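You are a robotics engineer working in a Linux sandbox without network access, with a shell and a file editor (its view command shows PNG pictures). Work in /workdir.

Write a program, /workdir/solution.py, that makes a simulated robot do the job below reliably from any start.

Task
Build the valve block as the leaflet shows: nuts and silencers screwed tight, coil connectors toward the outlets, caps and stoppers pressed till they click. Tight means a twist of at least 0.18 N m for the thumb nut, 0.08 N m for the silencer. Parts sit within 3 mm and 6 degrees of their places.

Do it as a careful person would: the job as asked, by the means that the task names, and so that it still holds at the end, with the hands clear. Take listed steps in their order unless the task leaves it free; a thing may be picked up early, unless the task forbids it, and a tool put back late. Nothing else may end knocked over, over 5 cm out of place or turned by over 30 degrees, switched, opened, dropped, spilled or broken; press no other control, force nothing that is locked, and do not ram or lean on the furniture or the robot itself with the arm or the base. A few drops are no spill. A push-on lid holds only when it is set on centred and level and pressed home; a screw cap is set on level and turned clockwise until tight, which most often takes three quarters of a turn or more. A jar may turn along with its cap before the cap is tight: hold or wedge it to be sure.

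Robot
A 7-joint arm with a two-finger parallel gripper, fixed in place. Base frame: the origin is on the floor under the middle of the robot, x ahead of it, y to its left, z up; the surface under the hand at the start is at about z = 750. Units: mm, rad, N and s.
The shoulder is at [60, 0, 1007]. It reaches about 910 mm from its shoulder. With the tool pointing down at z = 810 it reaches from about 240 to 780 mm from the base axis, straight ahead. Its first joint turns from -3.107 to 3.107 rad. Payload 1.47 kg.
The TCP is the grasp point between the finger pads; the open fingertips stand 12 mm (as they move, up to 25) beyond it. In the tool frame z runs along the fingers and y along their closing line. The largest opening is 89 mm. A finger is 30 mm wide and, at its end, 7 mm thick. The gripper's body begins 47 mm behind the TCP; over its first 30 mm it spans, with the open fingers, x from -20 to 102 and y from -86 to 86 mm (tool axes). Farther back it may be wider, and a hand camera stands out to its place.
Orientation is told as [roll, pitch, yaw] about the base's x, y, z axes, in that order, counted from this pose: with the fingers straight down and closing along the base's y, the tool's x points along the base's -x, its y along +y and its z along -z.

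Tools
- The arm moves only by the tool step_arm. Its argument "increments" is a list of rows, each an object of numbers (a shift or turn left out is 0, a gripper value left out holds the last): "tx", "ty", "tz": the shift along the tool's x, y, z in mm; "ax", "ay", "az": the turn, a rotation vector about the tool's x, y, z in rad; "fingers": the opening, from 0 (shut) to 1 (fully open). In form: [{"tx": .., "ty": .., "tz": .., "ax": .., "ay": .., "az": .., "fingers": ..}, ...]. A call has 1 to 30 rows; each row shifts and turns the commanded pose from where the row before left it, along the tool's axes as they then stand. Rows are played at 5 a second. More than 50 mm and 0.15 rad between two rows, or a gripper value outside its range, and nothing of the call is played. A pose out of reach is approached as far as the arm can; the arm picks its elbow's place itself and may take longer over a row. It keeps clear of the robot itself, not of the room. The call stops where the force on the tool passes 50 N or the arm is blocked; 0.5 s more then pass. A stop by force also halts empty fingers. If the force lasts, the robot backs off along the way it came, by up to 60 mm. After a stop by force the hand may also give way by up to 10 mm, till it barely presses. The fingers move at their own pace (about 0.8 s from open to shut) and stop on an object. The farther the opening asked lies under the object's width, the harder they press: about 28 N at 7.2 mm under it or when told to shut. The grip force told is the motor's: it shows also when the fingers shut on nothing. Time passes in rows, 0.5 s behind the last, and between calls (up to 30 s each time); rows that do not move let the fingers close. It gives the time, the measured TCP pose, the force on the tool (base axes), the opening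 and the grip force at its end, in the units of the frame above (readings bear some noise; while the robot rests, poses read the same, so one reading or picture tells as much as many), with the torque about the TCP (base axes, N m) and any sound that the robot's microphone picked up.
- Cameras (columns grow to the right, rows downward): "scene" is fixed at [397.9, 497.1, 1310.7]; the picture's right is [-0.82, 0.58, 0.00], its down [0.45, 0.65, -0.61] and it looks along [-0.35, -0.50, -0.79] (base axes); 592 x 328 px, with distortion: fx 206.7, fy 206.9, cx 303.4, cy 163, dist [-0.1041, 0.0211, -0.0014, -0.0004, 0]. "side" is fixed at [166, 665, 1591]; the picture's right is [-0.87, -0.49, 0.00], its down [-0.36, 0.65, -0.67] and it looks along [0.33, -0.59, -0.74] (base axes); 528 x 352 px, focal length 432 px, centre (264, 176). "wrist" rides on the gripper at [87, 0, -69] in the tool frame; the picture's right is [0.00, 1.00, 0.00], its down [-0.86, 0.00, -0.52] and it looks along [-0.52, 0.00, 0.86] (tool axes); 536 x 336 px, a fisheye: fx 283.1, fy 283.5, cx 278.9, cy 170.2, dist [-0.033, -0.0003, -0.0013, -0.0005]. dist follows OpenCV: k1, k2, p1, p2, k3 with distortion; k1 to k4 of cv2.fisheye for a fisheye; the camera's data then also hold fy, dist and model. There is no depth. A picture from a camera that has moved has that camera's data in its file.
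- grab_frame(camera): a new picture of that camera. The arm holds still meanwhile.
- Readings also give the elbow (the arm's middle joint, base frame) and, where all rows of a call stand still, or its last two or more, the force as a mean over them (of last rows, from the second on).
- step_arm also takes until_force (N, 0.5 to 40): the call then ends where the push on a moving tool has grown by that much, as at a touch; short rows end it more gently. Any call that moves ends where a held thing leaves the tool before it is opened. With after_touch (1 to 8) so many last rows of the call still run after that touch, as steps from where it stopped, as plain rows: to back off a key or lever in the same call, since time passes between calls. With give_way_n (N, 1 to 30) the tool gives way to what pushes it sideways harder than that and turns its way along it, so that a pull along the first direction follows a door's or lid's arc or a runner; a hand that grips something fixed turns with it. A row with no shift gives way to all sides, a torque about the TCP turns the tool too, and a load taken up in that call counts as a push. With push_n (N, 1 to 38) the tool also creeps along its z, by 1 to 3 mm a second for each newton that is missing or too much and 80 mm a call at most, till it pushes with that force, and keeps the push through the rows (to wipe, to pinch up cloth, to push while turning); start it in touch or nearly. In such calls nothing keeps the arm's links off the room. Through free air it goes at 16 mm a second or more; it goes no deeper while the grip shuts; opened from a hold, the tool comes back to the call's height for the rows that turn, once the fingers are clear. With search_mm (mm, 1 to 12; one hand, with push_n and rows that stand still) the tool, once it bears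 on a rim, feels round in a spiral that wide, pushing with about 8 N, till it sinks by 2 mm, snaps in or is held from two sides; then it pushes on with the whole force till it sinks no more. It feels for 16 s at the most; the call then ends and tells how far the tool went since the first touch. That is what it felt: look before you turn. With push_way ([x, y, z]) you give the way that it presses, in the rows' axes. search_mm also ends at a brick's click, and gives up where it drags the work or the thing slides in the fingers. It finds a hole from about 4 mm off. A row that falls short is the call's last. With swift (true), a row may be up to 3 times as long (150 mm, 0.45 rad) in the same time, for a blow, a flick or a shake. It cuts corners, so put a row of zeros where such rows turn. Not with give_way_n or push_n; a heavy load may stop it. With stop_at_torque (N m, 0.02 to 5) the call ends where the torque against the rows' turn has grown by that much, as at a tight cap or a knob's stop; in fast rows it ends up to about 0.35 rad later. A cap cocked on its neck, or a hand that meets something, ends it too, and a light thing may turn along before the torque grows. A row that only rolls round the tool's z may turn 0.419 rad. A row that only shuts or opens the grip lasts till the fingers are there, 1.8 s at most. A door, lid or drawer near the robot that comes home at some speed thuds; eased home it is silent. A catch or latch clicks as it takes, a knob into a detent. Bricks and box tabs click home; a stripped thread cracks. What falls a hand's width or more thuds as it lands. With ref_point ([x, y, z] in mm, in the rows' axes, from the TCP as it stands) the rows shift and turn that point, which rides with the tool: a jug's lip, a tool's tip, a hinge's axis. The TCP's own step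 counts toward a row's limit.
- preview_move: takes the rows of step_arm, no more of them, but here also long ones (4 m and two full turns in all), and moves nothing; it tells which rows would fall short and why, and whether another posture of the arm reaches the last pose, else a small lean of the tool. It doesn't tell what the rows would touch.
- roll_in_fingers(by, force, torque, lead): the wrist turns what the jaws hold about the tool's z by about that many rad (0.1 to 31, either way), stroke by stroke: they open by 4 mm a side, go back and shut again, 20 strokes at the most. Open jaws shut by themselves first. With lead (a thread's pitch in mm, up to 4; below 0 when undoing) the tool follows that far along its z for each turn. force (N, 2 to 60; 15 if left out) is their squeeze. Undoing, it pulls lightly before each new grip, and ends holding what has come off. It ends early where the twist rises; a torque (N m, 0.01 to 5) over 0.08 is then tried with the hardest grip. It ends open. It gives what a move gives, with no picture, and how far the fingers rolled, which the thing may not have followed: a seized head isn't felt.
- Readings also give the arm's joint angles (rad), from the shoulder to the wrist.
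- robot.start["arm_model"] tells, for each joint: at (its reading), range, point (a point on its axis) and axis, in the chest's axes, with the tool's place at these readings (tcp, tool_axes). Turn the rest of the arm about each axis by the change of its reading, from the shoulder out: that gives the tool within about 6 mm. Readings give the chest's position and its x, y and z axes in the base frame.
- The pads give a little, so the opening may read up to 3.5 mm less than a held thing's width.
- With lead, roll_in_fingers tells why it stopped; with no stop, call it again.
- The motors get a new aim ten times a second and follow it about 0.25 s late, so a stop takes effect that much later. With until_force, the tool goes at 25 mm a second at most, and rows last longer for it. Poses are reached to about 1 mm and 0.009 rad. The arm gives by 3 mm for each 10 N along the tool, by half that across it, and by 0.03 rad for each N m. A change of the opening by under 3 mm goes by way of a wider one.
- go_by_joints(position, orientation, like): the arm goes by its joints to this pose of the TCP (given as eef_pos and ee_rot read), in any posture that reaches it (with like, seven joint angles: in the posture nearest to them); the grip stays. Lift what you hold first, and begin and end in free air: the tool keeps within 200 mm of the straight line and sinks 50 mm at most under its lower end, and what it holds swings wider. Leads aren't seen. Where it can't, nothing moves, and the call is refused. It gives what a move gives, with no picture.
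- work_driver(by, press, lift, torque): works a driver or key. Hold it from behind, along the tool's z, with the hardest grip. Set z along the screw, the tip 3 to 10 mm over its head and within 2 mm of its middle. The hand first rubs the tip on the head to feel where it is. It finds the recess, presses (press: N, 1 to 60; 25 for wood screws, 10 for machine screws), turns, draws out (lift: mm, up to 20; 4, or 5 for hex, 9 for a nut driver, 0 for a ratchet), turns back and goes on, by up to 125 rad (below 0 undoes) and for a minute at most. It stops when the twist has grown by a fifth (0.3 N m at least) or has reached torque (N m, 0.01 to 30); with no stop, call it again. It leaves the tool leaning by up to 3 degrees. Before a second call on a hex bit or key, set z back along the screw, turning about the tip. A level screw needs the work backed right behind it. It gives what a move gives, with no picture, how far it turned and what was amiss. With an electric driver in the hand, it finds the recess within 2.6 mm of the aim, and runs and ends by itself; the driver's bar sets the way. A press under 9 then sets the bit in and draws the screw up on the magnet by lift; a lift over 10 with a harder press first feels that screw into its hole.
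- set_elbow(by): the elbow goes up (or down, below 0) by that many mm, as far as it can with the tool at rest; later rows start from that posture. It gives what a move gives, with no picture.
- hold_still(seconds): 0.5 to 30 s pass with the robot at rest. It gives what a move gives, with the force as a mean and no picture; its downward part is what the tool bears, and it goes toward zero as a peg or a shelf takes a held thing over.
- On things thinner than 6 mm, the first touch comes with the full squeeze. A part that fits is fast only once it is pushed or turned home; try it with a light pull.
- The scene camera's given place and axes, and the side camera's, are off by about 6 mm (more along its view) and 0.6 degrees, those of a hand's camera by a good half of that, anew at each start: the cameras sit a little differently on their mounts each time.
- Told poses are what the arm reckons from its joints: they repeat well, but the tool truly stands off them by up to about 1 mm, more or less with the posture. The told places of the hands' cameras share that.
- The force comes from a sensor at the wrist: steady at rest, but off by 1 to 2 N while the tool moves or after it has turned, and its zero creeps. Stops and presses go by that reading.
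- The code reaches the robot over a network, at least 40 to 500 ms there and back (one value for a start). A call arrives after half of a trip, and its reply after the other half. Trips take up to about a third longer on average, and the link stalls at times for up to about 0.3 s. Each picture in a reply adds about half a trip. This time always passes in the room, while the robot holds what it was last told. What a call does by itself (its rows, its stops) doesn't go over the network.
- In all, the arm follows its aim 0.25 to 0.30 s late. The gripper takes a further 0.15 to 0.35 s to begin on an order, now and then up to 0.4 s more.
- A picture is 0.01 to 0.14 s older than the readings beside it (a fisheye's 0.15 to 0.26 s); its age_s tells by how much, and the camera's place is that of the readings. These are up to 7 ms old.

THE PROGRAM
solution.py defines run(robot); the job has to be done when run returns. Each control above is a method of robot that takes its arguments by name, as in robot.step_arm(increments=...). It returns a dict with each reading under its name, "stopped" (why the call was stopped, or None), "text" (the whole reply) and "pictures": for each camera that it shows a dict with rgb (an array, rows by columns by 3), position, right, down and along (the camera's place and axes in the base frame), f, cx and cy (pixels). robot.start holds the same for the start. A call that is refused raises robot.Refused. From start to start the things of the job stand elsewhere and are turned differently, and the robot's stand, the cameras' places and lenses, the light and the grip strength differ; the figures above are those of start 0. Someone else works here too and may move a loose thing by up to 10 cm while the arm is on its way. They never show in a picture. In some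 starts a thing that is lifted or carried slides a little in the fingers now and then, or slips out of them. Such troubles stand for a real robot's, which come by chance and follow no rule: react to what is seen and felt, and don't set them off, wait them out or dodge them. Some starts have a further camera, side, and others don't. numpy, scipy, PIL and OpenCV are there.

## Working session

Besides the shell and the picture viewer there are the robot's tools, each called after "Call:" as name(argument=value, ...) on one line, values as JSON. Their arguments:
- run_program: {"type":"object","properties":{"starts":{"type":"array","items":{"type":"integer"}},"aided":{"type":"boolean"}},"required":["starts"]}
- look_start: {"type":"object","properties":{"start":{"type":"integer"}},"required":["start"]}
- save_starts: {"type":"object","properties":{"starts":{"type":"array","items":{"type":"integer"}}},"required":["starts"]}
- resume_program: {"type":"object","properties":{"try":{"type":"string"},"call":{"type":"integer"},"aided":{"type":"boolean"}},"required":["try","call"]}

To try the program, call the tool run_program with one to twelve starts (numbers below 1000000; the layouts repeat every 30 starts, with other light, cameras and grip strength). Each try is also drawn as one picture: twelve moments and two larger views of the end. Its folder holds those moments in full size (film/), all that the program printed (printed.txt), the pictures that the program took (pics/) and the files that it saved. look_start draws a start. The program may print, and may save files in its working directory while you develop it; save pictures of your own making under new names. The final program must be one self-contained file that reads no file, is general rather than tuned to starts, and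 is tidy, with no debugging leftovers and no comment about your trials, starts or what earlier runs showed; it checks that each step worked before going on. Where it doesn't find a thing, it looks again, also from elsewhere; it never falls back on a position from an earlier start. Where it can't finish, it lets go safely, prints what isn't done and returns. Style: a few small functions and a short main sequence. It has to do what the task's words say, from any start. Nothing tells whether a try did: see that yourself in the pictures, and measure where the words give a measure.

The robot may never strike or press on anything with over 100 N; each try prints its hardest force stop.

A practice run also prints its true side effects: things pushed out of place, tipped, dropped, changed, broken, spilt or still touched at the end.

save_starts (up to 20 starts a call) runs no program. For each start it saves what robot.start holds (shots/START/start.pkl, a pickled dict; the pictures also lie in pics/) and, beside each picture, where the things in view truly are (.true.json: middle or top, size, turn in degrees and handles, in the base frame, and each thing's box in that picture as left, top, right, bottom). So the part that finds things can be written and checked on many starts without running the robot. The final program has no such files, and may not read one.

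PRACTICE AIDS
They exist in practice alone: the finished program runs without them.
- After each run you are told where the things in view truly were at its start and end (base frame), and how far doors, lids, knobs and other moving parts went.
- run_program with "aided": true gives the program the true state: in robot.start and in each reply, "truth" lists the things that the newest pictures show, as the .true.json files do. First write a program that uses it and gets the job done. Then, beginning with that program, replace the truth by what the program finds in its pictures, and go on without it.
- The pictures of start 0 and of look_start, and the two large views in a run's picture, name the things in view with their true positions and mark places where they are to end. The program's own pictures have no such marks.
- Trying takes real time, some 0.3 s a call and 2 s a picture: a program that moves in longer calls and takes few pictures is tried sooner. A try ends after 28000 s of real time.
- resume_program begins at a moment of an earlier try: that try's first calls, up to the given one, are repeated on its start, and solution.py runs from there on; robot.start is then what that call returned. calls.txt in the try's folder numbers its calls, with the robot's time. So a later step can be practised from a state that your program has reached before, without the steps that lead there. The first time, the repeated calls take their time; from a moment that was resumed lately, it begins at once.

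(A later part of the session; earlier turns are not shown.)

```bash
cd /workdir; wc -l src/*.py; cat src/a_shapes.py src/b_see.py
```

```text
  273 src/a_shapes.py
  250 src/b_see.py
  284 src/c_parts.py
  199 src/d_arm.py
  172 src/e_scene.py
  147 src/f_grasp.py
  233 src/g_build.py
   18 src/z_run.py
 1576 total
"""Builds the valve block as its leaflet shows, seeing through the wrist camera.

Lengths are mm, angles rad, forces N. A pose is a 4x4 matrix in the base frame.
"""
from collections import namedtuple
from contextlib import suppress
from functools import cache
from itertools import product

import cv2
import numpy as np
from scipy.optimize import least_squares
from scipy.spatial.transform import Rotation

cv2.setNumThreads(1)
RNG = np.random.default_rng(0)
TABLE = 750.0
UP = np.array([0.0, 0.0, 1.0])


class Trouble(Exception):
    """A step did not work out."""


# ---------------------------------------------------------------- geometry

def turn(vector):
    return Rotation.from_rotvec(vector).as_matrix()


def frame(place=(0, 0, 0), axes=np.eye(3)):
    """A pose, or a stack of poses."""
    place = np.asarray(place, float)
    pose = np.zeros(np.broadcast_shapes(place.shape[:-1], axes.shape[:-2]) + (4, 4))
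    pose[..., :3, :3], pose[..., :3, 3], pose[..., 3, 3] = axes, place, 1
    return pose


def level(x, y, z, yaw=0.0):
    return frame([x, y, z], turn([0, 0, yaw]))


def raised(pose, height):
    return frame(np.multiply.outer(height, UP)) @ pose


def put(pose, points):
    return np.asarray(points) @ pose[..., :3, :3].swapaxes(-1, -2) + pose[..., None, :3, 3]


def unit(vectors):
    return vectors / (np.linalg.norm(vectors, axis=-1, keepdims=True) + 1e-12)


def apart(a, b):
    return np.linalg.norm(a[..., :3, 3] - b[..., :3, 3], axis=-1)


def angle_between(a, b):
    return Rotation.from_matrix(b[:3, :3] @ a[:3, :3].T).magnitude()


def between(a, b, share):
    """The pose that share of the way from a to b."""
    spin = Rotation.from_matrix(b[:3, :3] @ a[:3, :3].T).as_rotvec()
    return frame(a[:3, 3] + share * (b - a)[:3, 3], turn(share * spin) @ a[:3, :3])


def yaw_of(pose):
    return np.arctan2(pose[1, 0], pose[0, 0])


def wrap(angle):
    return (angle + np.pi) % (2 * np.pi) - np.pi


def swing(a, b):
    """The shortest turn, as a rotation vector, that takes direction a to b."""
    axis = np.cross(a, b)
    return unit(axis + [1e-9, 0, 0]) * np.arctan2(np.linalg.norm(axis), np.dot(a, b))


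def grid(*axes):
    return np.stack(np.meshgrid(*axes, indexing="ij"), -1).astype(float)


def spread(half, step):
    """The middles of cells of about that size between -half and half."""
    count = max(1, round(2 * half / step))
    return (np.arange(count) + 0.5) * 2 * half / count - half


# ---------------------------------------------------------------- solids

MAT, GREY, RED, BLUE, BLACK, YELLOW, GREEN, TAN, BRASS, STEEL, HOLE, WHITE, ANY = range(13)
Solid = namedtuple("Solid", "round pose half paint")


def box(x, y, z, paint=ANY):
    """A box from three ranges; a single number is a size about zero."""
    low, high = np.array([(-r / 2, r / 2) if np.isscalar(r) else r for r in (x, y, z)], float).T
    return Solid(False, frame((low + high) / 2), abs(high - low) / 2, paint)


def rod(width, z, paint=ANY, at=(0, 0)):
    return Solid(True, frame([*at, np.mean(z)]), np.array([width, width, z[1] - z[0]]) / 2, paint)


def hole(width, z, at=(0, 0), paint=HOLE):
    return rod(width, (z - 0.15, z + 0.15), paint, at)


def slab(x, y, height, top=GREY, flanks=STEEL):
    """A block whose top is the plane z = 0."""
    return [box(x, y, (-height, -0.3), flanks), box(x, y, (-0.3, 0), top)]


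def moved(solids, pose):
    return [s._replace(pose=pose @ s.pose) for s in solids]


def cast(solids, origins, rays):
    """How far each ray goes till it meets a solid, and that solid's paint."""
    origins, rays = (np.asarray(a, np.float32) for a in np.broadcast_arrays(origins, rays))
    shape, origins, rays = rays.shape[:-1], origins.reshape(-1, 3), rays.reshape(-1, 3)
    depth, paint = np.full(len(rays), 1e4, np.float32), np.full(len(rays), ANY)
    along, square = (origins * rays).sum(1), (origins * origins).sum(1)
    for s in solids:
        middle, axes, half = (np.float32(a) for a in (s.pose[:3, 3], s.pose[:3, :3], s.half))
        miss = square - 2 * (origins @ middle) + middle @ middle - (rays @ middle - along) ** 2
        near = np.flatnonzero(miss < half @ half + 4)
        o, d = axes.T @ (origins[near] - middle).T, axes.T @ rays[near].T + np.float32(1e-7)
        reach = half[:, None] / abs(d)
        enter, leave = -o / d - reach, -o / d + reach
        if s.round:
            a = d[0] ** 2 + d[1] ** 2
            b = (o[0] * d[0] + o[1] * d[1]) / a
            chord = half[0] ** 2 / a - ((o[0] * d[1] - o[1] * d[0]) / a) ** 2
            chord = np.sign(chord) * np.sqrt(abs(chord))
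            enter[:2], leave[:2] = -b - chord, -b + chord
        enter, leave = enter.max(0), leave.min(0)
        hit = (enter < leave) & (leave > 0) & (enter < depth[near])
        depth[near[hit]], paint[near[hit]] = enter[hit], s.paint
    return depth.reshape(shape), paint.reshape(shape)


def ring(radius, step):
    angle = spread(np.pi, min(step / radius, 0.6))
    return np.stack([np.cos(angle), np.sin(angle), 0 * angle], 1)


def skin(s, step):
    """Points on a solid's surface, and their normals scaled by the area each stands for."""
    if s.round:
        radius, half = s.half[0], s.half[2]
        out, heights = ring(radius, step), spread(half, step)
        faces = [(out * radius + UP * z, out * 4 * np.pi * radius * half / len(heights)) for z in heights]
        bands = radius / 2 + spread(radius / 2, step)
        faces += [(ring(r, step) * r + UP * half * side, UP * side * 2 * np.pi * r * radius / len(bands))
                  for r in bands for side in (-1, 1)]
    else:
        faces = [(grid(*[[side * h] if i == axis else spread(h, step) for i, h in enumerate(s.half)]).reshape(-1, 3),
                  np.eye(3)[axis] * side * 4 * s.half.prod() / s.half[axis]) for axis in range(3) for side in (-1, 1)]
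    normals = np.concatenate([np.broadcast_to(n / len(p), p.shape) for p, n in faces])
    return put(s.pose, np.concatenate([p for p, _ in faces])), normals @ s.pose[:3, :3].T


def outline(s, step):
    """Points on a solid's edges (a rod's flanks as seen from x), and the stretch of edge at each."""
    if s.round:
        radius, half = s.half[0], s.half[2]
        out = ring(radius, step)
        lines = [(out * radius + UP * z, np.cross(UP, out) * 2 * np.pi * radius)
                 for z in ((-half, half) if half > 0.5 else (0,))]
        lines += [(grid([0], [y], spread(half, step)).reshape(-1, 3), UP * 2 * half)
                  for y in (-radius, radius) if half > 0.5]
    else:
        lines = [(grid(*[spread(h, step) if i == axis else (-h, h) for i, h in enumerate(s.half)]).reshape(-1, 3),
                  np.eye(3)[axis] * 8 * s.half[axis]) for axis in range(3)]
    tangents = np.concatenate([np.broadcast_to(t / len(p), p.shape) for p, t in lines])
    return put(s.pose, np.concatenate([p for p, _ in lines])), tangents @ s.pose[:3, :3].T


def gathered(sampler, solids, step):
    return [np.concatenate(column) for column in zip(*[sampler(s, step) for s in solids])]


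# ---------------------------------------------------------------- the things of the job
# A fixture's frame lies in its top face, x away from the robot.

BORES = [(21, y) for y in (-81, -27, 27, 81)]
STUDS = [(21, y) for y in (-124, 124)]
EXHAUSTS = [(-27, y) for y in (-108, 108)]
TEST_PORTS = [(-27, y) for y in (-27, 27)]

BLOCK = (slab(90.4, 284.5, 32) + [box(42, 330, (-32, -26), STEEL)]
         + [hole(w, 0, at, STEEL) for w, places in ((15.4, BORES), (9.6, EXHAUSTS), (7.8, TEST_PORTS)) for at in places]
         + [rod(w, (0.5, top), STEEL, at) for at in STUDS for w, top in ((14, 4), (8, 21))]
         + [box((-57, -45), (y - 8, y + 8), (-24, -8)) for _, y in BORES])
RACK = slab(181, 210.5, 24) + [hole(w, 0, (x, y), STEEL) for y in (-78, -26, 26, 78) for x, w in ((58, 16), (0, 10))]
TRAY = slab(200.5, 210, 16)
REST = [box(58, 204, (-22, -18), STEEL)] + [box(54, (y - 6, y + 6), (-22, -6), STEEL) for y in (-100, 100)]
LEAFLET = moved(slab(303, 421, 120, ANY, ANY), frame([151.5, 0, 0]))
GROUND = [box((280, 1000), 2000, (TABLE - 10, TABLE), MAT)]

QUARTERS = Rotation.create_group("O").as_matrix()
FLIP = np.diag([1.0, -1.0, -1.0])


class Kind:
    """A sort of part, upright; the fingers grip its first solid.

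    stances: the ways it rests on a table, as (tilt vector, height of its origin, regrasps till upright).
    tips: the height of the fingertips on it when it is fitted.
    jaws: turns that take the y axis to a line along which the fingers may close.
    alike: how many turns about its z leave it the same.
    topples: further stances to let it go in, from which it sinks into one of the others.
    """

    def __init__(self, name, paint, solids, stances, tips, jaws=(np.eye(3),), alike=48, topples=()):
        self.name, self.paint, self.solids, self.stances, self.tips = name, paint, solids, stances, tips
        self.round, self.width, self.jaws, self.topples = solids[0].round, 2 * solids[0].half[0], jaws, topples
        self.symmetries = frame(axes=turn(np.outer(np.arange(alike) * 2 * np.pi / alike, UP)))
        self.points = gathered(skin, solids, 3)[0]
        self.size = np.linalg.norm(self.points, axis=1).max()


Part = namedtuple("Part", "kind pose stance score quality", defaults=(0, 0, 1))


def round_stances(half, lying_tilt, lying_height):
    return [((0, 0, 0), half, 0), ((0, lying_tilt, 0), lying_height, 1), ((0, np.pi, 0), half, 2)]


def coil(name, paint):
    solids = [box(30, 30, 30, paint), box((-21, -15), 22, 20, WHITE), hole(13, 15), hole(13, -15)]
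    solids += [box((-27, -21), (y - 0.6, y + 0.6), 6, BRASS) for y in (-6, 0, 6)]
    stances = [((0, 0, 0), 15, 0), ((0, np.pi / 2, 0), 15, 1), ((np.pi / 2, 0, 0), 15, 2), ((-np.pi / 2, 0, 0), 15, 2)]
    jaws = [np.eye(3), turn([np.pi / 2, 0, 0])]
    jaws += [flat @ turn([0, 0, angle]) for flat in jaws for angle in (-0.8, -0.45, 0.45, 0.8)]
    jaws += list(turn([[0.8, 0, 0], UP * np.pi / 2]))
    return Kind(name, paint, solids, stances, 0, jaws + list(FLIP @ jaws), 1)


CARTRIDGE = Kind("cartridge", BRASS, [rod(12, (-12, 34), STEEL), rod(24, (-16, -12), BRASS),
                                      rod(14, (-34, -16), BRASS)], round_stances(34, 1.70, 10.4), 9)
NUT = Kind("thumb nut", BLACK, [rod(27.4, (-3, 8), BLACK), rod(16, (-8, -3), BLACK), hole(8, 8), hole(8, -8)],
           round_stances(8, np.pi / 2, 13.7), -3.5)
SILENCER = Kind("silencer", TAN, [rod(18, (-5, 18.5), TAN), rod(19.4, (-12.5, -5), BRASS),
                                  rod(9.5, (-18.5, -12.5), BRASS)], round_stances(18.5, 1.59, 9.2), 0)
STOPPER = Kind("stopper", GREEN, [rod(16, (-5, 17), GREEN), rod(8, (-17, -5), GREEN)],
               round_stances(17, np.pi / 2, 8), 0)
CAP = Kind("cap", YELLOW, [rod(21, (-7, 7), YELLOW), hole(12, -7)], round_stances(7, 1.53, 10.4), -4.5,
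           topples=[((0, 1.83, 0), 12, 1)])
BLUE_COIL, BLACK_COIL = coil("blue coil", BLUE), coil("black coil", BLACK)
KINDS = [CARTRIDGE, NUT, SILENCER, STOPPER, BLUE_COIL, BLACK_COIL, CAP]
PLATE = Kind("plate", RED, slab(34, 280, 6, RED, RED) + [hole(13, 0, (0, y), ANY) for _, y in BORES]
             + [hole(8.6, 0, (0, y), ANY) for _, y in STUDS], [((0, 0, 0), 6, 0)], -7, [turn(UP * np.pi / 2)], 2)
SCREWS = {NUT: (1.25, 0.25), SILENCER: (0.91, 0.12)}  # lead in mm, torque in N m


def hand_solids(opening):
    """The gripper, its camera and the wrist in the tool frame, the two fingertips first."""
    tip, y = fingertip(opening), opening / 2
    links = [((-18, 0), 7), ((-38, -18), 11), ((-55, -38), 20), ((-72, -55), 35)]
    return ([box(30, (side * y, side * (y + thick)), np.add(z, tip)) for z, thick in links for side in (-1, 1)]
            + [box(40, 2 * min(86, y + 55), (-80, -47)), box(80, 130, (-160, -80)), box((-62, 0), 70, (-130, -85)),
               box((20, 107), 34, (-100, -66)), rod(100, (-300, -160))])


def fingertip(opening):
    """How far the fingertips stand beyond the TCP."""
    return np.interp(opening, [0, 13, 27, 40, 53, 70, 89], [24.7, 25, 24.8, 23.8, 22, 18.5, 12])


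# ---------------------------------------------------------------- pictures

def pick(image, x, y, outside=0):
    """The image's values at those columns and rows."""
    x, y = np.atleast_2d(np.float32(x), np.float32(y))
    return cv2.remap(image, x, y, cv2.INTER_LINEAR, borderValue=outside)


def blur(image, sigma):
    return cv2.GaussianBlur(image, (0, 0), sigma)


class Picture:
    """A wrist picture. Its camera's pose is the tool's pose times the mount."""
    mount = frame([86.8, 0, -70], turn([-0.4255, -0.4263, 1.529]))
    grey = np.zeros(3)

    def __init__(self, shot, tool, opening):
        self.rgb, self.tool, self.opening = shot["rgb"], tool, opening
        self.focal, self.middle = np.array([shot["f"], shot["fy"]]), np.array([shot["cx"], shot["cy"]])
        self.lens = np.r_[shot["dist"][3::-1], 1]

    @property
    def camera(self):
        return self.tool @ Picture.mount

    def project(self, points):
        camera = self.camera
        q = (points - camera[:3, 3]) @ camera[:3, :3]
        side = np.hypot(q[..., 0], q[..., 1]) + 1e-9
        angle = np.minimum(np.arctan2(side, q[..., 2]), 1.5)
        return q[..., :2] * (angle * np.polyval(self.lens, angle ** 2) / side)[..., None] * self.focal + self.middle

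    def covers(self, pixels, margin=3):
        size = np.array(self.rgb.shape[1::-1])
        inside = ((pixels > margin) & (pixels < size - 1 - margin)).all(-1)
        return inside & (np.linalg.norm(pixels - self.middle, axis=-1) < 272 - margin)

    def look(self, points, solids):
        """Colours along the rays to those points, and the depth and paint of what is known there."""
        eye, pixels = self.camera[:3, 3], self.project(points)
        fingers = moved(hand_solids(self.opening)[:9], self.tool)
        depth, paint = cast(solids + fingers, eye, unit(points - eye))
        depth[~self.covers(pixels)] = 0
        colours = pick(np.float32(self.rgb), pixels[..., 0], pixels[..., 1])
        return colours, depth, paint

    def sees(self, points, depth, slack=2):
        return depth > np.linalg.norm(points - self.camera[:3, 3], axis=-1) - slack


def tones(colours):
    """Log red over green, log blue over green, and log brightness."""
    red, green, blue = np.moveaxis(np.log(colours + 4), -1, 0)
    return np.stack([red - green, blue - green, (red + green + blue) / 3], -1)


# Each paint, relative to the fixtures' grey: a line of hues from ... to, its width, a range of brightness.
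PAINTS = {
    MAT: ((-0.37, -0.20), (-0.24, -0.15), 0.01, (-1.3, 0.2)),
    GREY: ((0.0, 0.0), (0.0, 0.01), 0.01, (-0.35, 0.6)),
    RED: ((0.8, -0.14), (1.4, -0.14), 0.05, (-2.5, 0.3)),
    BLUE: ((-0.8, 0.66), (-0.35, 0.52), 0.05, (-2.0, 0.3)),
    BLACK: ((0.0, 0.0), (-0.08, -0.04), 0.01, (-4.0, -0.55)),
    YELLOW: ((0.18, -0.9), (0.24, -1.6), 0.02, (-1.2, 0.3)),
    GREEN: ((-0.6, -0.43), (-1.05, -0.65), 0.02, (-1.5, 0.2)),
    TAN: ((0.25, -0.42), (0.32, -0.58), 0.02, (-1.3, 0.2)),
    BRASS: ((0.19, -0.58), (0.14, -0.85), 0.05, (-1.8, 0.4)),
    STEEL: ((0.0, 0.0), (-0.16, -0.12), 0.04, (-4.0, 1.0)),
    HOLE: ((0.0, 0.0), (0.0, 0.01), 9.0, (-5.0, -1.45)),
    WHITE: ((0.0, -0.03), (0.0, -0.09), 0.01, (-0.5, 0.7)),
    ANY: ((0.0, 0.0), (0.0, 0.01), 9.0, (-9.0, 9.0)),
}


def unlike(tone, paint):
    """How far tones are from a paint."""
    start, end, width, (dark, bright) = PAINTS[paint]
    line, hue = np.float32(end) - np.float32(start), tone[..., :2] - np.float32(start)
    hue = hue - np.clip(hue @ line / (line @ line), 0, 1)[..., None] * line
    off_hue = np.maximum(np.hypot(hue[..., 0], hue[..., 1]) - width, 0)
    return np.hypot(off_hue, 0.4 * (tone[..., 2] - np.clip(tone[..., 2], dark, bright)))


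def evidence(colours, known):
    """A function that tells, from -1 to 1, where a paint explains the colours better than the known paints."""
    tone = tones(colours) - np.float32(Picture.grey)
    rival = np.full(known.shape, 0.35, np.float32)
    for paint in np.unique(known):
        near = cv2.dilate(np.uint8(known == paint), np.ones((3, 3))) > 0
        rival[near] = np.minimum(rival[near], unlike(tone[near], paint))

    @cache
    def for_paint(paint):
        miss = unlike(tone, paint)
        return (rival - miss) / (rival + miss + 0.1)
    return for_paint


# ---------------------------------------------------------------- finding the fixtures

CELL = 4
PLAN = grid(np.arange(280, 960, CELL), np.arange(-800, 800, CELL), [0])[:, :, 0]


def redness(pictures, z):
    """The table seen from above: how much redder than the mat each cell at that height is."""
    points, layers = PLAN + UP * z, []
    for picture in pictures:
        colours, depth, _ = picture.look(points, [])
        layers.append(np.where(picture.sees(points, depth), tones(colours)[..., 0], np.nan))
    layers = np.sort(layers, 0)
    median = np.take_along_axis(layers, np.isfinite(layers).sum(0, keepdims=True) // 2, 0)[0]
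    return median - np.nanpercentile(median[(PLAN[..., 0] < 800) & (abs(PLAN[..., 1]) < 450)], 25)


def find_rectangle(mask, size, z, yaws=np.arange(-0.48, 0.5, 0.04)):
    """The pose at which a rectangle stands out best in a plan mask, and by how much."""
    cells = int(np.hypot(*size) / 2 + 20) // CELL
    span, matches = CELL * np.arange(-cells, cells + 1), []
    for yaw in yaws:
        beyond = (abs(grid(span, span) @ turn([0, 0, yaw])[:2, :2]) - np.array(size) / 2).max(-1)
        inner, rim = beyond < 0, abs(beyond - 10) < 10
        contrast = cv2.filter2D(np.float32(mask), -1, np.float32(inner / inner.sum() - rim / rim.sum()))
        x, y, _ = PLAN.reshape(-1, 3)[contrast.argmax()]
        matches.append((level(x, y, z, yaw), contrast.max()))
    return max(matches, key=lambda match: match[1])


def find_edges(picture, points, tangents, reach):
    """The strongest edge across each model edge: its pixel, its normal and a weight."""
    pixels = picture.project(points)
    along = unit(picture.project(points + 0.1 * unit(tangents)) - pixels)
    normal, steps = along[:, ::-1] * [1, -1], np.arange(-reach - 1, reach + 1.1, 0.5)
    image, across = blur(np.float32(picture.rgb), 0.7), pixels[:, None] + normal[:, None] * steps[:, None]
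    profile = sum(pick(image, *np.moveaxis(across + k * along[:, None], -1, 0)) for k in (-1, 0, 1)) / 3
    slope, steps = np.linalg.norm(profile[:, 2:] - profile[:, :-2], axis=2), steps[1:-1]
    peak = (slope * np.exp(-0.5 * (steps / reach) ** 2))[:, 1:-1].argmax(1) + 1
    a, b, c = (slope[np.arange(len(peak)), peak + k] for k in (-1, 0, 1))
    offset = steps[peak] + 0.5 * np.clip(0.5 * (a - c) / np.minimum(a - 2 * b + c, -1e-6), -1, 1)
    return pixels + normal * offset[:, None], normal, np.minimum(b / 15, 1) * (b > 4)


FLAT, LEVEL, ANY_POSE = [0, 1, 5], [0, 1, 2, 5], [0, 1, 2, 3, 4, 5]


def fit_edges(pictures, solids, pose, free, reaches=(12, 8, 5, 3, 2), calibrate=False):
    """Moves a pose till the edges of its face z = 0 meet those in the pictures; tells the share that do.

    free picks out of three shifts and three turns. calibrate fits the camera's mount too.
    """
    points, tangents = gathered(outline, [s for s in solids if s.half[2] < 0.5], 5)
    mount, values = Picture.mount, np.zeros(len(free) + 6 * calibrate)

    def shifted(values):
        step = np.zeros(6)
        step[free] = values[:len(free)]
        if calibrate:
            Picture.mount = mount @ frame(values[-6:-3], turn(values[-3:] / 200))
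        return pose @ frame(step[:3], turn(step[3:] / 200))

    def misses(values, found):
        placed = put(shifted(values), points)
        return np.concatenate([((p.project(placed[seen]) - pixels) * normal).sum(1) * weight
                               for p, seen, pixels, normal, weight in found] + [0.03 * values])

    for reach in reaches:
        now = shifted(values)
        placed, along = put(now, points), tangents @ now[:3, :3].T
        shown = [(p, p.sees(placed, p.look(placed[None], [])[1][0])) for p in pictures]
        found = [(p, seen, *find_edges(p, placed[seen], along[seen], reach)) for p, seen in shown if seen.any()]
        values = least_squares(misses, values, args=(found,), loss="cauchy", f_scale=reach / 4, ftol=1e-4).x
    weights = np.concatenate([f[-1] for f in found] + [0 * values])
    return shifted(values), np.mean(abs(misses(values, found)) < weights)


def is_grey(red):
    return (red > 0.17) & (red < 0.8)


def find_block(pictures):
    """The block's pose; the camera's mount and its tone of grey are measured on it."""
    pose, _ = find_rectangle(is_grey(redness(pictures, TABLE + 30)), (91, 286), TABLE + 32)
    pose, _ = fit_edges(pictures, BLOCK, pose, FLAT, (12, 8, 5))
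    pose, met = fit_edges(pictures, BLOCK, pose, FLAT, (8, 5, 3, 2), calibrate=True)
    log('block', pose[:3, 3], yaw_of(pose), met)  #DEV
    if met < 0.7:
        raise Trouble("the block was not found")
    top = put(pose, grid(spread(35, 10), spread(130, 10), [0])[:, :, 0])
    looks = [picture.look(top, moved(BLOCK, pose)) for picture in pictures]
    Picture.grey = np.median(np.concatenate([tones(c)[(paint == GREY) & (d > 0)] for c, d, paint in looks]), 0)
    return pose


def find_slab(pictures, mask, solids):
    """The pose of the rack or the tray."""
    pose, _ = find_rectangle(mask, 2 * solids[0].half[:2] + 10, TABLE + 2 * solids[0].half[2] + 0.3)
    pose, met = fit_edges(pictures, solids[:2], pose, FLAT, (16, 12, 8, 5, 3, 2))
    log('slab', pose[:3, 3], round(yaw_of(pose), 3), round(met, 2))  #DEV
    if met < 0.55:
        raise Trouble("the rack or the tray was not found")
    return pose


def find_leaflet(pictures, mask):
    """The pose of the middle of the leaflet's lower edge; x runs up its slope."""
    pose, _ = find_rectangle(mask, (80, 421), TABLE + 4)
    pose, met = fit_edges(pictures, LEAFLET, pose @ frame([-40, 0, 0], turn([0, -1.07, 0])), ANY_POSE)
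    log('leaflet', pose[:3, 3], Rotation.from_matrix(pose[:3, :3]).as_euler('xyz'), round(met, 2))  #DEV
    if met < 0.6:
        raise Trouble("the leaflet was not found")
    return pose


def find_plate(pictures):
    """The plate, wherever it lies."""
    finds = [find_rectangle(redness(pictures, z) > 0.8, (34, 280), z, spread(np.pi / 2, 0.06))
             for z in TABLE + np.array([8, 22, 45, 85])]
    pose, met = fit_edges(pictures, PLATE.solids, max(finds, key=lambda find: find[1])[0], ANY_POSE)
    flat = pose[2, 2] > np.cos(0.05)
    if flat:
        pose, met = fit_edges(pictures, PLATE.solids, level(*pose[:3, 3], yaw_of(pose)), LEVEL, (3, 2))
    log('plate', pose[:3, 3], Rotation.from_matrix(pose[:3, :3]).as_euler('xyz'), round(met, 2))  #DEV
    if met < 0.6:
        raise Trouble("the plate was not found")
    return Part(PLATE, pose, 0 if flat else None, met, met)


def drawn_coils(leaflet):
    """Where the leaflet's view from above shows the coil of each bore."""
    return put(leaflet, [[61.2, 0.57 * y - 101.5, 0] for _, y in BORES])


def read_coils(pictures, leaflet):
    """The kind of coil that the leaflet shows on each bore."""
    patch = grid(spread(9, 1), spread(9, 1), [0])[:, :, 0] @ leaflet[:3, :3].T
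    points, readings = drawn_coils(leaflet)[:, None, None] + patch, []
    for picture in pictures:
        colours, depth, _ = picture.look(points.reshape(-1, len(patch), 3), [])
        hue = (tones(colours) - Picture.grey)[..., 1].reshape(len(BORES), -1)
        shown = picture.sees(points, depth.reshape(points.shape[:-1])).all((1, 2)) & (hue.min(1) < -0.5)
        readings.append(np.where(shown, np.percentile(hue, 85, axis=1), np.nan))
    blue = np.ma.median(np.ma.masked_invalid(readings), 0).filled(np.nan)
    log('coil reading', blue)  #DEV
    low, high = np.sort(blue)[1:3]
    if np.isnan(blue).any() or high - low < 0.15:
        raise Trouble("the leaflet could not be read")
    return [BLUE_COIL if b > low else BLACK_COIL for b in blue]
```

```bash
cd /workdir; cat src/c_parts.py
```

```text
# ---------------------------------------------------------------- finding the parts

class Relief:
    """The height of the solids' tops over a patch of the table."""

    def __init__(self, solids, middle, reach, cell):
        self.cell, self.corner = cell, np.asarray(middle)[:2] - reach
        count = np.broadcast_to(np.ceil(2 * np.asarray(reach) / cell).astype(int) + 1, 2)
        self.heights = np.full(count, TABLE, np.float32)
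        for s in solids:
            box_reach = (abs(s.pose[:3, :3]) @ s.half)[:2]
            low, high = (np.clip((s.pose[:2, 3] + k * box_reach - self.corner) / cell + 1 + k, 0, count).astype(int)
                         for k in (-1, 1))
            if s.paint != MAT and (high > low).all():
                cells = grid(range(low[0], high[0]), range(low[1], high[1]), [0])[:, :, 0] * cell
                window = self.heights[low[0]:high[0], low[1]:high[1]]
                np.maximum(window, 1200 - cast([s], cells + [*self.corner, 1200], -UP)[0], out=window)
        self.widened = {}

    def under(self, points, margin=0):
        """The greatest height within the margin of each point; the least, if the margin is below 0."""
        if margin not in self.widened:
            size = 2 * round(abs(margin) / self.cell) + 1
            disc = cv2.getStructuringElement(cv2.MORPH_ELLIPSE, (size, size))
            self.widened[margin] = (cv2.dilate if margin > 0 else cv2.erode)(self.heights, disc)
        row, column = (np.clip((points[..., i] - self.corner[i]) / self.cell + 0.5, 0, self.heights.shape[i] - 1)
                       .astype(np.int32) for i in (0, 1))
        return self.widened[margin][row, column]


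Model = namedtuple("Model", "points normals paints tangents ways shown")


@cache
def model(kind, step):
    """Surface points then edge points of a part, and which of them show from each way of looking."""
    faces, normals = gathered(skin, kind.solids, step)
    paints = np.concatenate([np.full(len(skin(s, step)[0]), s.paint) for s in kind.solids])
    edges, tangents = gathered(outline, kind.solids, step)
    rise = spread(np.pi / 2, 0.06) if kind.round else np.arcsin(spread(1, 0.005))
    about = np.arange(len(rise)) * (0 if kind.round else 2.39996)
    ways = np.stack([np.cos(rise) * np.cos(about), np.cos(rise) * np.sin(about), np.sin(rise)], 1)
    starts = np.concatenate([faces + 0.05 * unit(normals), edges * (1 + 0.3 / np.abs(edges).max(1, keepdims=True))])
    shown = cast(kind.solids, starts + 0.05 * ways[:, None], ways[:, None])[0] > 1000
    shown[:, :len(faces)] |= ((ways @ unit(normals).T < 0.15) & shown[:, :len(faces)].any(0)) & (not kind.round)
    keep = shown.any(0)
    face = keep[:len(faces)]
    return Model(np.float32(np.concatenate([faces, edges])[keep].T), np.float32(normals[face].T), paints[face],
                 np.float32(tangents[keep[len(faces):]].T), ways.T, np.float32(shown[:, keep]))


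class Glimpse:
    """A square cut from a picture around a place, to judge poses of a part there."""

    def __init__(self, picture, place, reach, solids):
        camera = picture.camera
        way = place - camera[:3, 3]
        camera = frame(camera[:3, 3], turn(swing(camera[:3, 2], unit(way))) @ camera[:3, :3])
        self.inverse, self.focal = np.linalg.inv(camera), float(np.clip(1.3 * np.linalg.norm(way), 250, 330))
        self.scale = self.focal / np.linalg.norm(way)
        self.half = int(reach * self.scale)
        span = np.arange(-self.half, self.half + 1) / self.focal
        rays = grid(span, span, [1])[:, :, 0].swapaxes(0, 1)
        colours, depth, known = picture.look(put(camera, rays), solids)
        self.depth = np.float32(depth / np.linalg.norm(rays, axis=-1))
        self.evidence, self.edges, self.maps = evidence(blur(colours, 0.6), known), self.edge_map(colours), {}
        self.brightness = tones(colours)[..., 2]

    @staticmethod
    def edge_map(colours):
        """Edge strength, near 1 on any clear edge, times the cosine and sine of twice its direction."""
        dx, dy = (cv2.Sobel(blur(colours, 0.7), -1, k, 1 - k) / 8 for k in (1, 0))
        double = np.stack([(dx * dx - dy * dy).sum(-1), (2 * dx * dy).sum(-1)], -1)
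        strength = np.linalg.norm(double, axis=-1)
        return double / (cv2.dilate(strength, np.ones((3, 3))) + 25)[..., None]

    def hollowness(self, pose):
        """Above 0 if the lower end of a cap in that pose shows a dark middle, below 0 if it shows none."""
        local = self.inverse @ pose
        q = put(local, ring(1, 1) * [[[3]], [[8]]] - 7 * UP)
        x, y = (q[..., i] * self.focal / q[..., 2] + self.half for i in (0, 1))
        middle, rim = pick(self.brightness, x, y)
        shown = max(unit(local[:3, 3]) @ local[:3, 2] - 0.2, 0) * np.mean(pick(self.depth, x, y) > q[..., 2] - 3)
        return shown * (np.percentile(rim, 70) - np.percentile(middle, 30) - 0.2)

    def judge(self, kind, step, poses):
        """For each pose: the evidence for it, and the most that it could have had."""
        m = model(kind, step)
        if (kind, step) not in self.maps:
            sigma, paints = 0.25 * step * self.scale, np.unique(m.paints)
            self.maps[kind, step] = (np.vstack([blur(self.evidence(p), sigma) for p in paints]),
                                     np.float32(np.searchsorted(paints, m.paints) * len(self.depth)),
                                     blur(self.edges, sigma))
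        atlas, offsets, edges = self.maps[kind, step]
        local = np.float32(self.inverse @ poses)
        axes, place = local[:, :3, :3], local[:, :3, 3:]
        if kind.round:
            side = unit(np.cross(place[..., 0], axes[..., 2]))
            axes = np.stack([np.cross(side, axes[..., 2]), side, axes[..., 2]], -1)
        eye, count = -unit((axes * place).sum(1)), len(offsets)
        q = axes @ m.points + place
        x, y = (q[:, i] * (self.focal / q[:, 2]) + self.half for i in (0, 1))
        shown = m.shown[(eye @ m.ways).argmax(1)] * np.clip(pick(self.depth, x, y) - q[:, 2] + 3, 0, 1)
        area = np.maximum(eye @ m.normals, 0) * shown[:, :count]
        tx, ty = (axes[:, i] @ m.tangents for i in (0, 1))
        length = np.sqrt(tx * tx + ty * ty) + np.float32(1e-6)
        edge = pick(edges, x[:, count:], y[:, count:])
        edge = (edge[..., 0] * (ty * ty - tx * tx) - edge[..., 1] * 2 * tx * ty) / length
        score = (area * pick(atlas, x[:, :count], y[:, :count] + offsets)).sum(1)
        score += EDGE_WORTH * (shown[:, count:] * (edge - 0.1 * length)).sum(1)
        return np.stack([score, area.sum(1) + 0.4 * EDGE_WORTH * (shown[:, count:] * length).sum(1)])


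EDGE_WORTH = 5.0
COARSE, FINE = 5.0, 2.5


def nudged(poses, steps, size):
    """Poses shifted by steps[..., :3] and turned about their middles by steps[..., 3:] / size."""
    turns = turn(steps[..., 3:].reshape(-1, 3) / size).reshape(steps.shape[:-1] + (3, 3))
    return frame(poses[..., :3, 3] + steps[..., :3], turns @ poses[..., :3, :3])


def climb(judge, poses, size, strides, free=np.ones(6), tries=24):
    """Improves each pose by random search with shrinking strides; the best comes first."""
    for stride in strides:
        steps = RNG.normal(size=(len(poses), tries // 2, 6)) * stride * free
        steps = np.concatenate([steps, -steps], 1)
        scores = judge(nudged(poses[:, None], steps, size).reshape(-1, 4, 4)).reshape(-1, tries)
        best = np.take_along_axis(steps, np.argsort(-scores)[:, :tries // 4, None], 1)
        poses = nudged(poses, np.average(best, 1, np.arange(tries // 4, 0, -1)), size)
    scores = judge(poses)
    return poses[np.argsort(-scores)], scores.max()


def distinct(kind, poses, scores, count):
    """The best poses that differ from each other."""
    marks, chosen = put(poses, [[0, 0, 15], [0, 0, -15]] if kind.round else [[-15, 0, 0], [15, 0, 0]]), []
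    marks = marks.reshape(-1, 6)
    if not kind.round:
        marks = np.c_[marks, 10 * abs(poses[:, :3, 2])]
    while len(chosen) < count and scores.max() > -np.inf:
        chosen.append(scores.argmax())
        scores = np.where(np.linalg.norm(marks - marks[chosen[-1]], axis=1) < 9, -np.inf, scores)
    return poses[chosen]


class Finder:
    """Fits parts to the pictures that show a place."""

    def __init__(self, pictures, place, solids, reach=62, solid_ground=True):
        useful = [p for p in pictures if p.covers(p.project(place), 8)]
        useful.sort(key=lambda p: np.linalg.norm(p.camera[:3, 3] - place) + 400 * hidden(p, place, solids))
        self.place, self.glimpses = place, [Glimpse(p, place, reach, solids) for p in useful[:5]]
        self.ground = Relief(solids if solid_ground else [], place, 80, 1.5)

    def judge(self, kind, step):
        def scores(poses):
            points = put(poses, model(kind, COARSE).points.T[::4])
            sunk = np.clip(self.ground.under(points, -3) - points[..., 2] - 1.5, 0, 3).mean(1)
            seen = sum(g.judge(kind, step, poses)[0] for g in self.glimpses) / max(len(self.glimpses), 1)
            return seen - 30 * kind.size * sunk
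        return scores

    def rate(self, kind, pose):
        """The evidence for a pose, and the most that it could have had."""
        return sum((g.judge(kind, FINE, pose[None])[:, 0] for g in self.glimpses), np.zeros(2))

    def quality(self, kind, pose):
        score, most = self.rate(kind, pose)
        return score / (most + 200)

    def guess(self, kind, count=1600):
        """The likeliest rough poses, out of random ones at rest and askew, and the best one's score."""
        middles = [s.pose[:3, 3] for s in kind.solids if s.paint in (kind.paint, BRASS) and s.round == kind.round]
        stances = RNG.choice(3, count, p=(0.4, 0.4, 0.2))
        axes = turn(np.outer(RNG.uniform(-np.pi, np.pi, count), UP)) @ turn([kind.stances[i][0] for i in stances])
        axes[count // 2:] = Rotation.random(count - count // 2, RNG).as_matrix()
        places = self.place - (axes @ RNG.choice(middles, count)[..., None])[..., 0] + RNG.normal(size=(count, 3)) * 4
        resting = self.ground.under(self.place) + np.array([kind.stances[i][1] for i in stances])
        places[:count // 2, 2] = resting[:count // 2]
        poses, judge = frame(places, axes), self.judge(kind, COARSE)
        return climb(judge, distinct(kind, poses, judge(poses), 8), 0.7 * kind.size, (4, 3, 2.5, 2, 1.5, 1), tries=16)

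    def settle(self, kind, poses):
        """The part, from rough poses; it is taken to rest flat unless the pictures say otherwise."""
        size, coarse, fine = 0.7 * kind.size, self.judge(kind, COARSE), self.judge(kind, FINE)
        poses = np.concatenate([poses, poses[0] @ frame(axes=QUARTERS)])
        poses, _ = climb(fine, distinct(kind, poses, coarse(poses), 3), size, (1.5, 1.2, 1, 0.8), tries=16)
        poses, askew = climb(fine, poses[:1], size, np.geomspace(1, 0.25, 7))
        if kind is CAP:
            poses = max(poses, poses @ frame(axes=FLIP), key=lambda p: sum(g.hollowness(p[0]) for g in self.glimpses))
        stance, flat = nearest_stance(kind, poses[0])
        floor = self.ground.under(flat[:3, 3])
        resting = abs(floor + kind.stances[stance][1] - flat[2, 3]) < 4
        flat[2, 3] = floor + kind.stances[stance][1] if resting else flat[2, 3]
        flat, score = climb(fine, flat[None], size, np.geomspace(1, 0.2, 6), np.array([1, 1, not resting, 0, 0, 1]), 16)
        points = put(poses[0], kind.points)
        propped = not resting or (self.ground.under(points, 3) > np.maximum(points[:, 2] - 1.5, floor + 1)).any()
        if score < askew - (0.06 if propped else 0.25) * abs(askew):
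            flat, stance, score = poses, None, askew
        return Part(kind, flat[0], stance, score, self.quality(kind, flat[0]))

    def seated(self, kind, pose):
        """The upright pose at or a little above the given one that suits the pictures best, and its quality."""
        poses, _ = climb(self.judge(kind, FINE), raised(pose, np.array([0.0, 4, 8])), 0.7 * kind.size,
                         np.geomspace(1.5, 0.2, 8), np.array([1, 1, 1, 0, 0, 1]), 16)
        return poses[0], self.quality(kind, poses[0])


def hidden(picture, place, solids):
    """The share of a small ball around the place that the picture cannot show."""
    points = (place + 9 * np.r_[np.eye(3), -np.eye(3)[:2]])[None]
    return 1 - picture.sees(points, picture.look(points, solids)[1], 5).mean()


def nearest_stance(kind, pose):
    """The way of resting on a table that is nearest to a pose, and the pose turned into it."""
    up, options = pose[2, :3], []
    for index, (tilt, _, _) in enumerate(kind.stances):
        rest_up = turn(tilt)[2]
        if kind.round:
            options.append((index, np.r_[unit(up[:2]) * np.hypot(*rest_up[:2]), rest_up[2]]))
        else:
            options += [(index, rest_up), (index, rest_up @ FLIP)]
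    index, rest_up = max(options, key=lambda option: option[1] @ up)
    axes = pose[:3, :3] @ turn(swing(rest_up, up))
    return index, frame(pose[:3, 3], axes if kind.round or axes[2, 2] > -0.5 else axes @ FLIP)


def top_toward(part, way):
    """A coil's ends look alike: its top is taken to be the upper end or, if it lies, the one that faces that way."""
    flipped = not part.kind.round and part.pose[:3, 2] @ (UP + 0.4 * unit(way)) < 0
    return part._replace(pose=part.pose @ frame(axes=FLIP)) if flipped else part


def seeds(pictures, solids, middle, reach):
    """Places where the pictures agree on the paint of some part that is not yet known, likeliest first."""
    relief = Relief(solids, middle, np.add(reach, 10), CELL)
    cells = grid(*[c + spread(r, CELL) for c, r in zip(middle[:2], np.broadcast_to(reach, 2))], [0])[:, :, 0]
    floor = np.minimum(relief.under(cells), TABLE + 45)
    paints, found = sorted({kind.paint for kind in KINDS}), []
    for lift in (10, 22):
        points, votes, voters = cells + (floor + lift)[..., None] * UP, dict.fromkeys(paints, 0), 0.7
        for picture in pictures:
            colours, depth, known = picture.look(points, solids)
            sees, tell = picture.sees(points, depth) & (known != ANY), evidence(colours, known)
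            voters = voters + sees
            votes = {paint: votes[paint] + sees * tell(paint) for paint in paints}
        for paint in paints:
            share = blur(np.float32(votes[paint] / voters), 1.5 if paint in (BLUE, BLACK) else 0.7)
            peaks = (share > 0.12) & (share == cv2.dilate(share, np.ones((7, 7))))
            found += [(vote, paint, place) for vote, place in zip(share[peaks], points[peaks])]
    return sorted(found, key=lambda seed: -seed[0])


RIVALS = [(CARTRIDGE, SILENCER, CAP), (NUT, BLACK_COIL), (STOPPER,), (BLUE_COIL,)]


def solids_of(parts):
    return [s for part in parts for s in moved(part.kind.solids, part.pose)]


def discover(pictures, solids, middle, reach):
    """The parts in an area that are not among the known solids."""
    parts, tried = [], []
    for vote, paint, place in seeds(pictures, solids, middle, reach):
        kinds = next(group for group in RIVALS if paint in [kind.paint for kind in group])
        if any(np.linalg.norm(put(p.pose, p.kind.points) - place, axis=1).min() < 9 for p in parts if p.kind in kinds):
            continue
        if any(group is kinds and np.linalg.norm(place - other) < 11 for group, other in tried):
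            continue
        tried.append((kinds, place))
        finder = Finder(pictures, place, solids + solids_of(parts))
        guesses = [(kind, *finder.guess(kind)) for kind in kinds]
        best = max(score for _, _, score in guesses)
        fits = [finder.settle(kind, poses) for kind, poses, score in guesses if score > max(0.75 * best, 25)]
        part = max(fits, key=lambda p: p.score, default=None)
        log('seed', round(vote, 2), paint, place, [(k.name, int(s)) for k, _, s in guesses], [(p.kind.name, int(p.score), round(p.quality, 2)) for p in fits])  #DEV
        if part and part.quality > 0.22:
            parts.append(part)
    return parts
```

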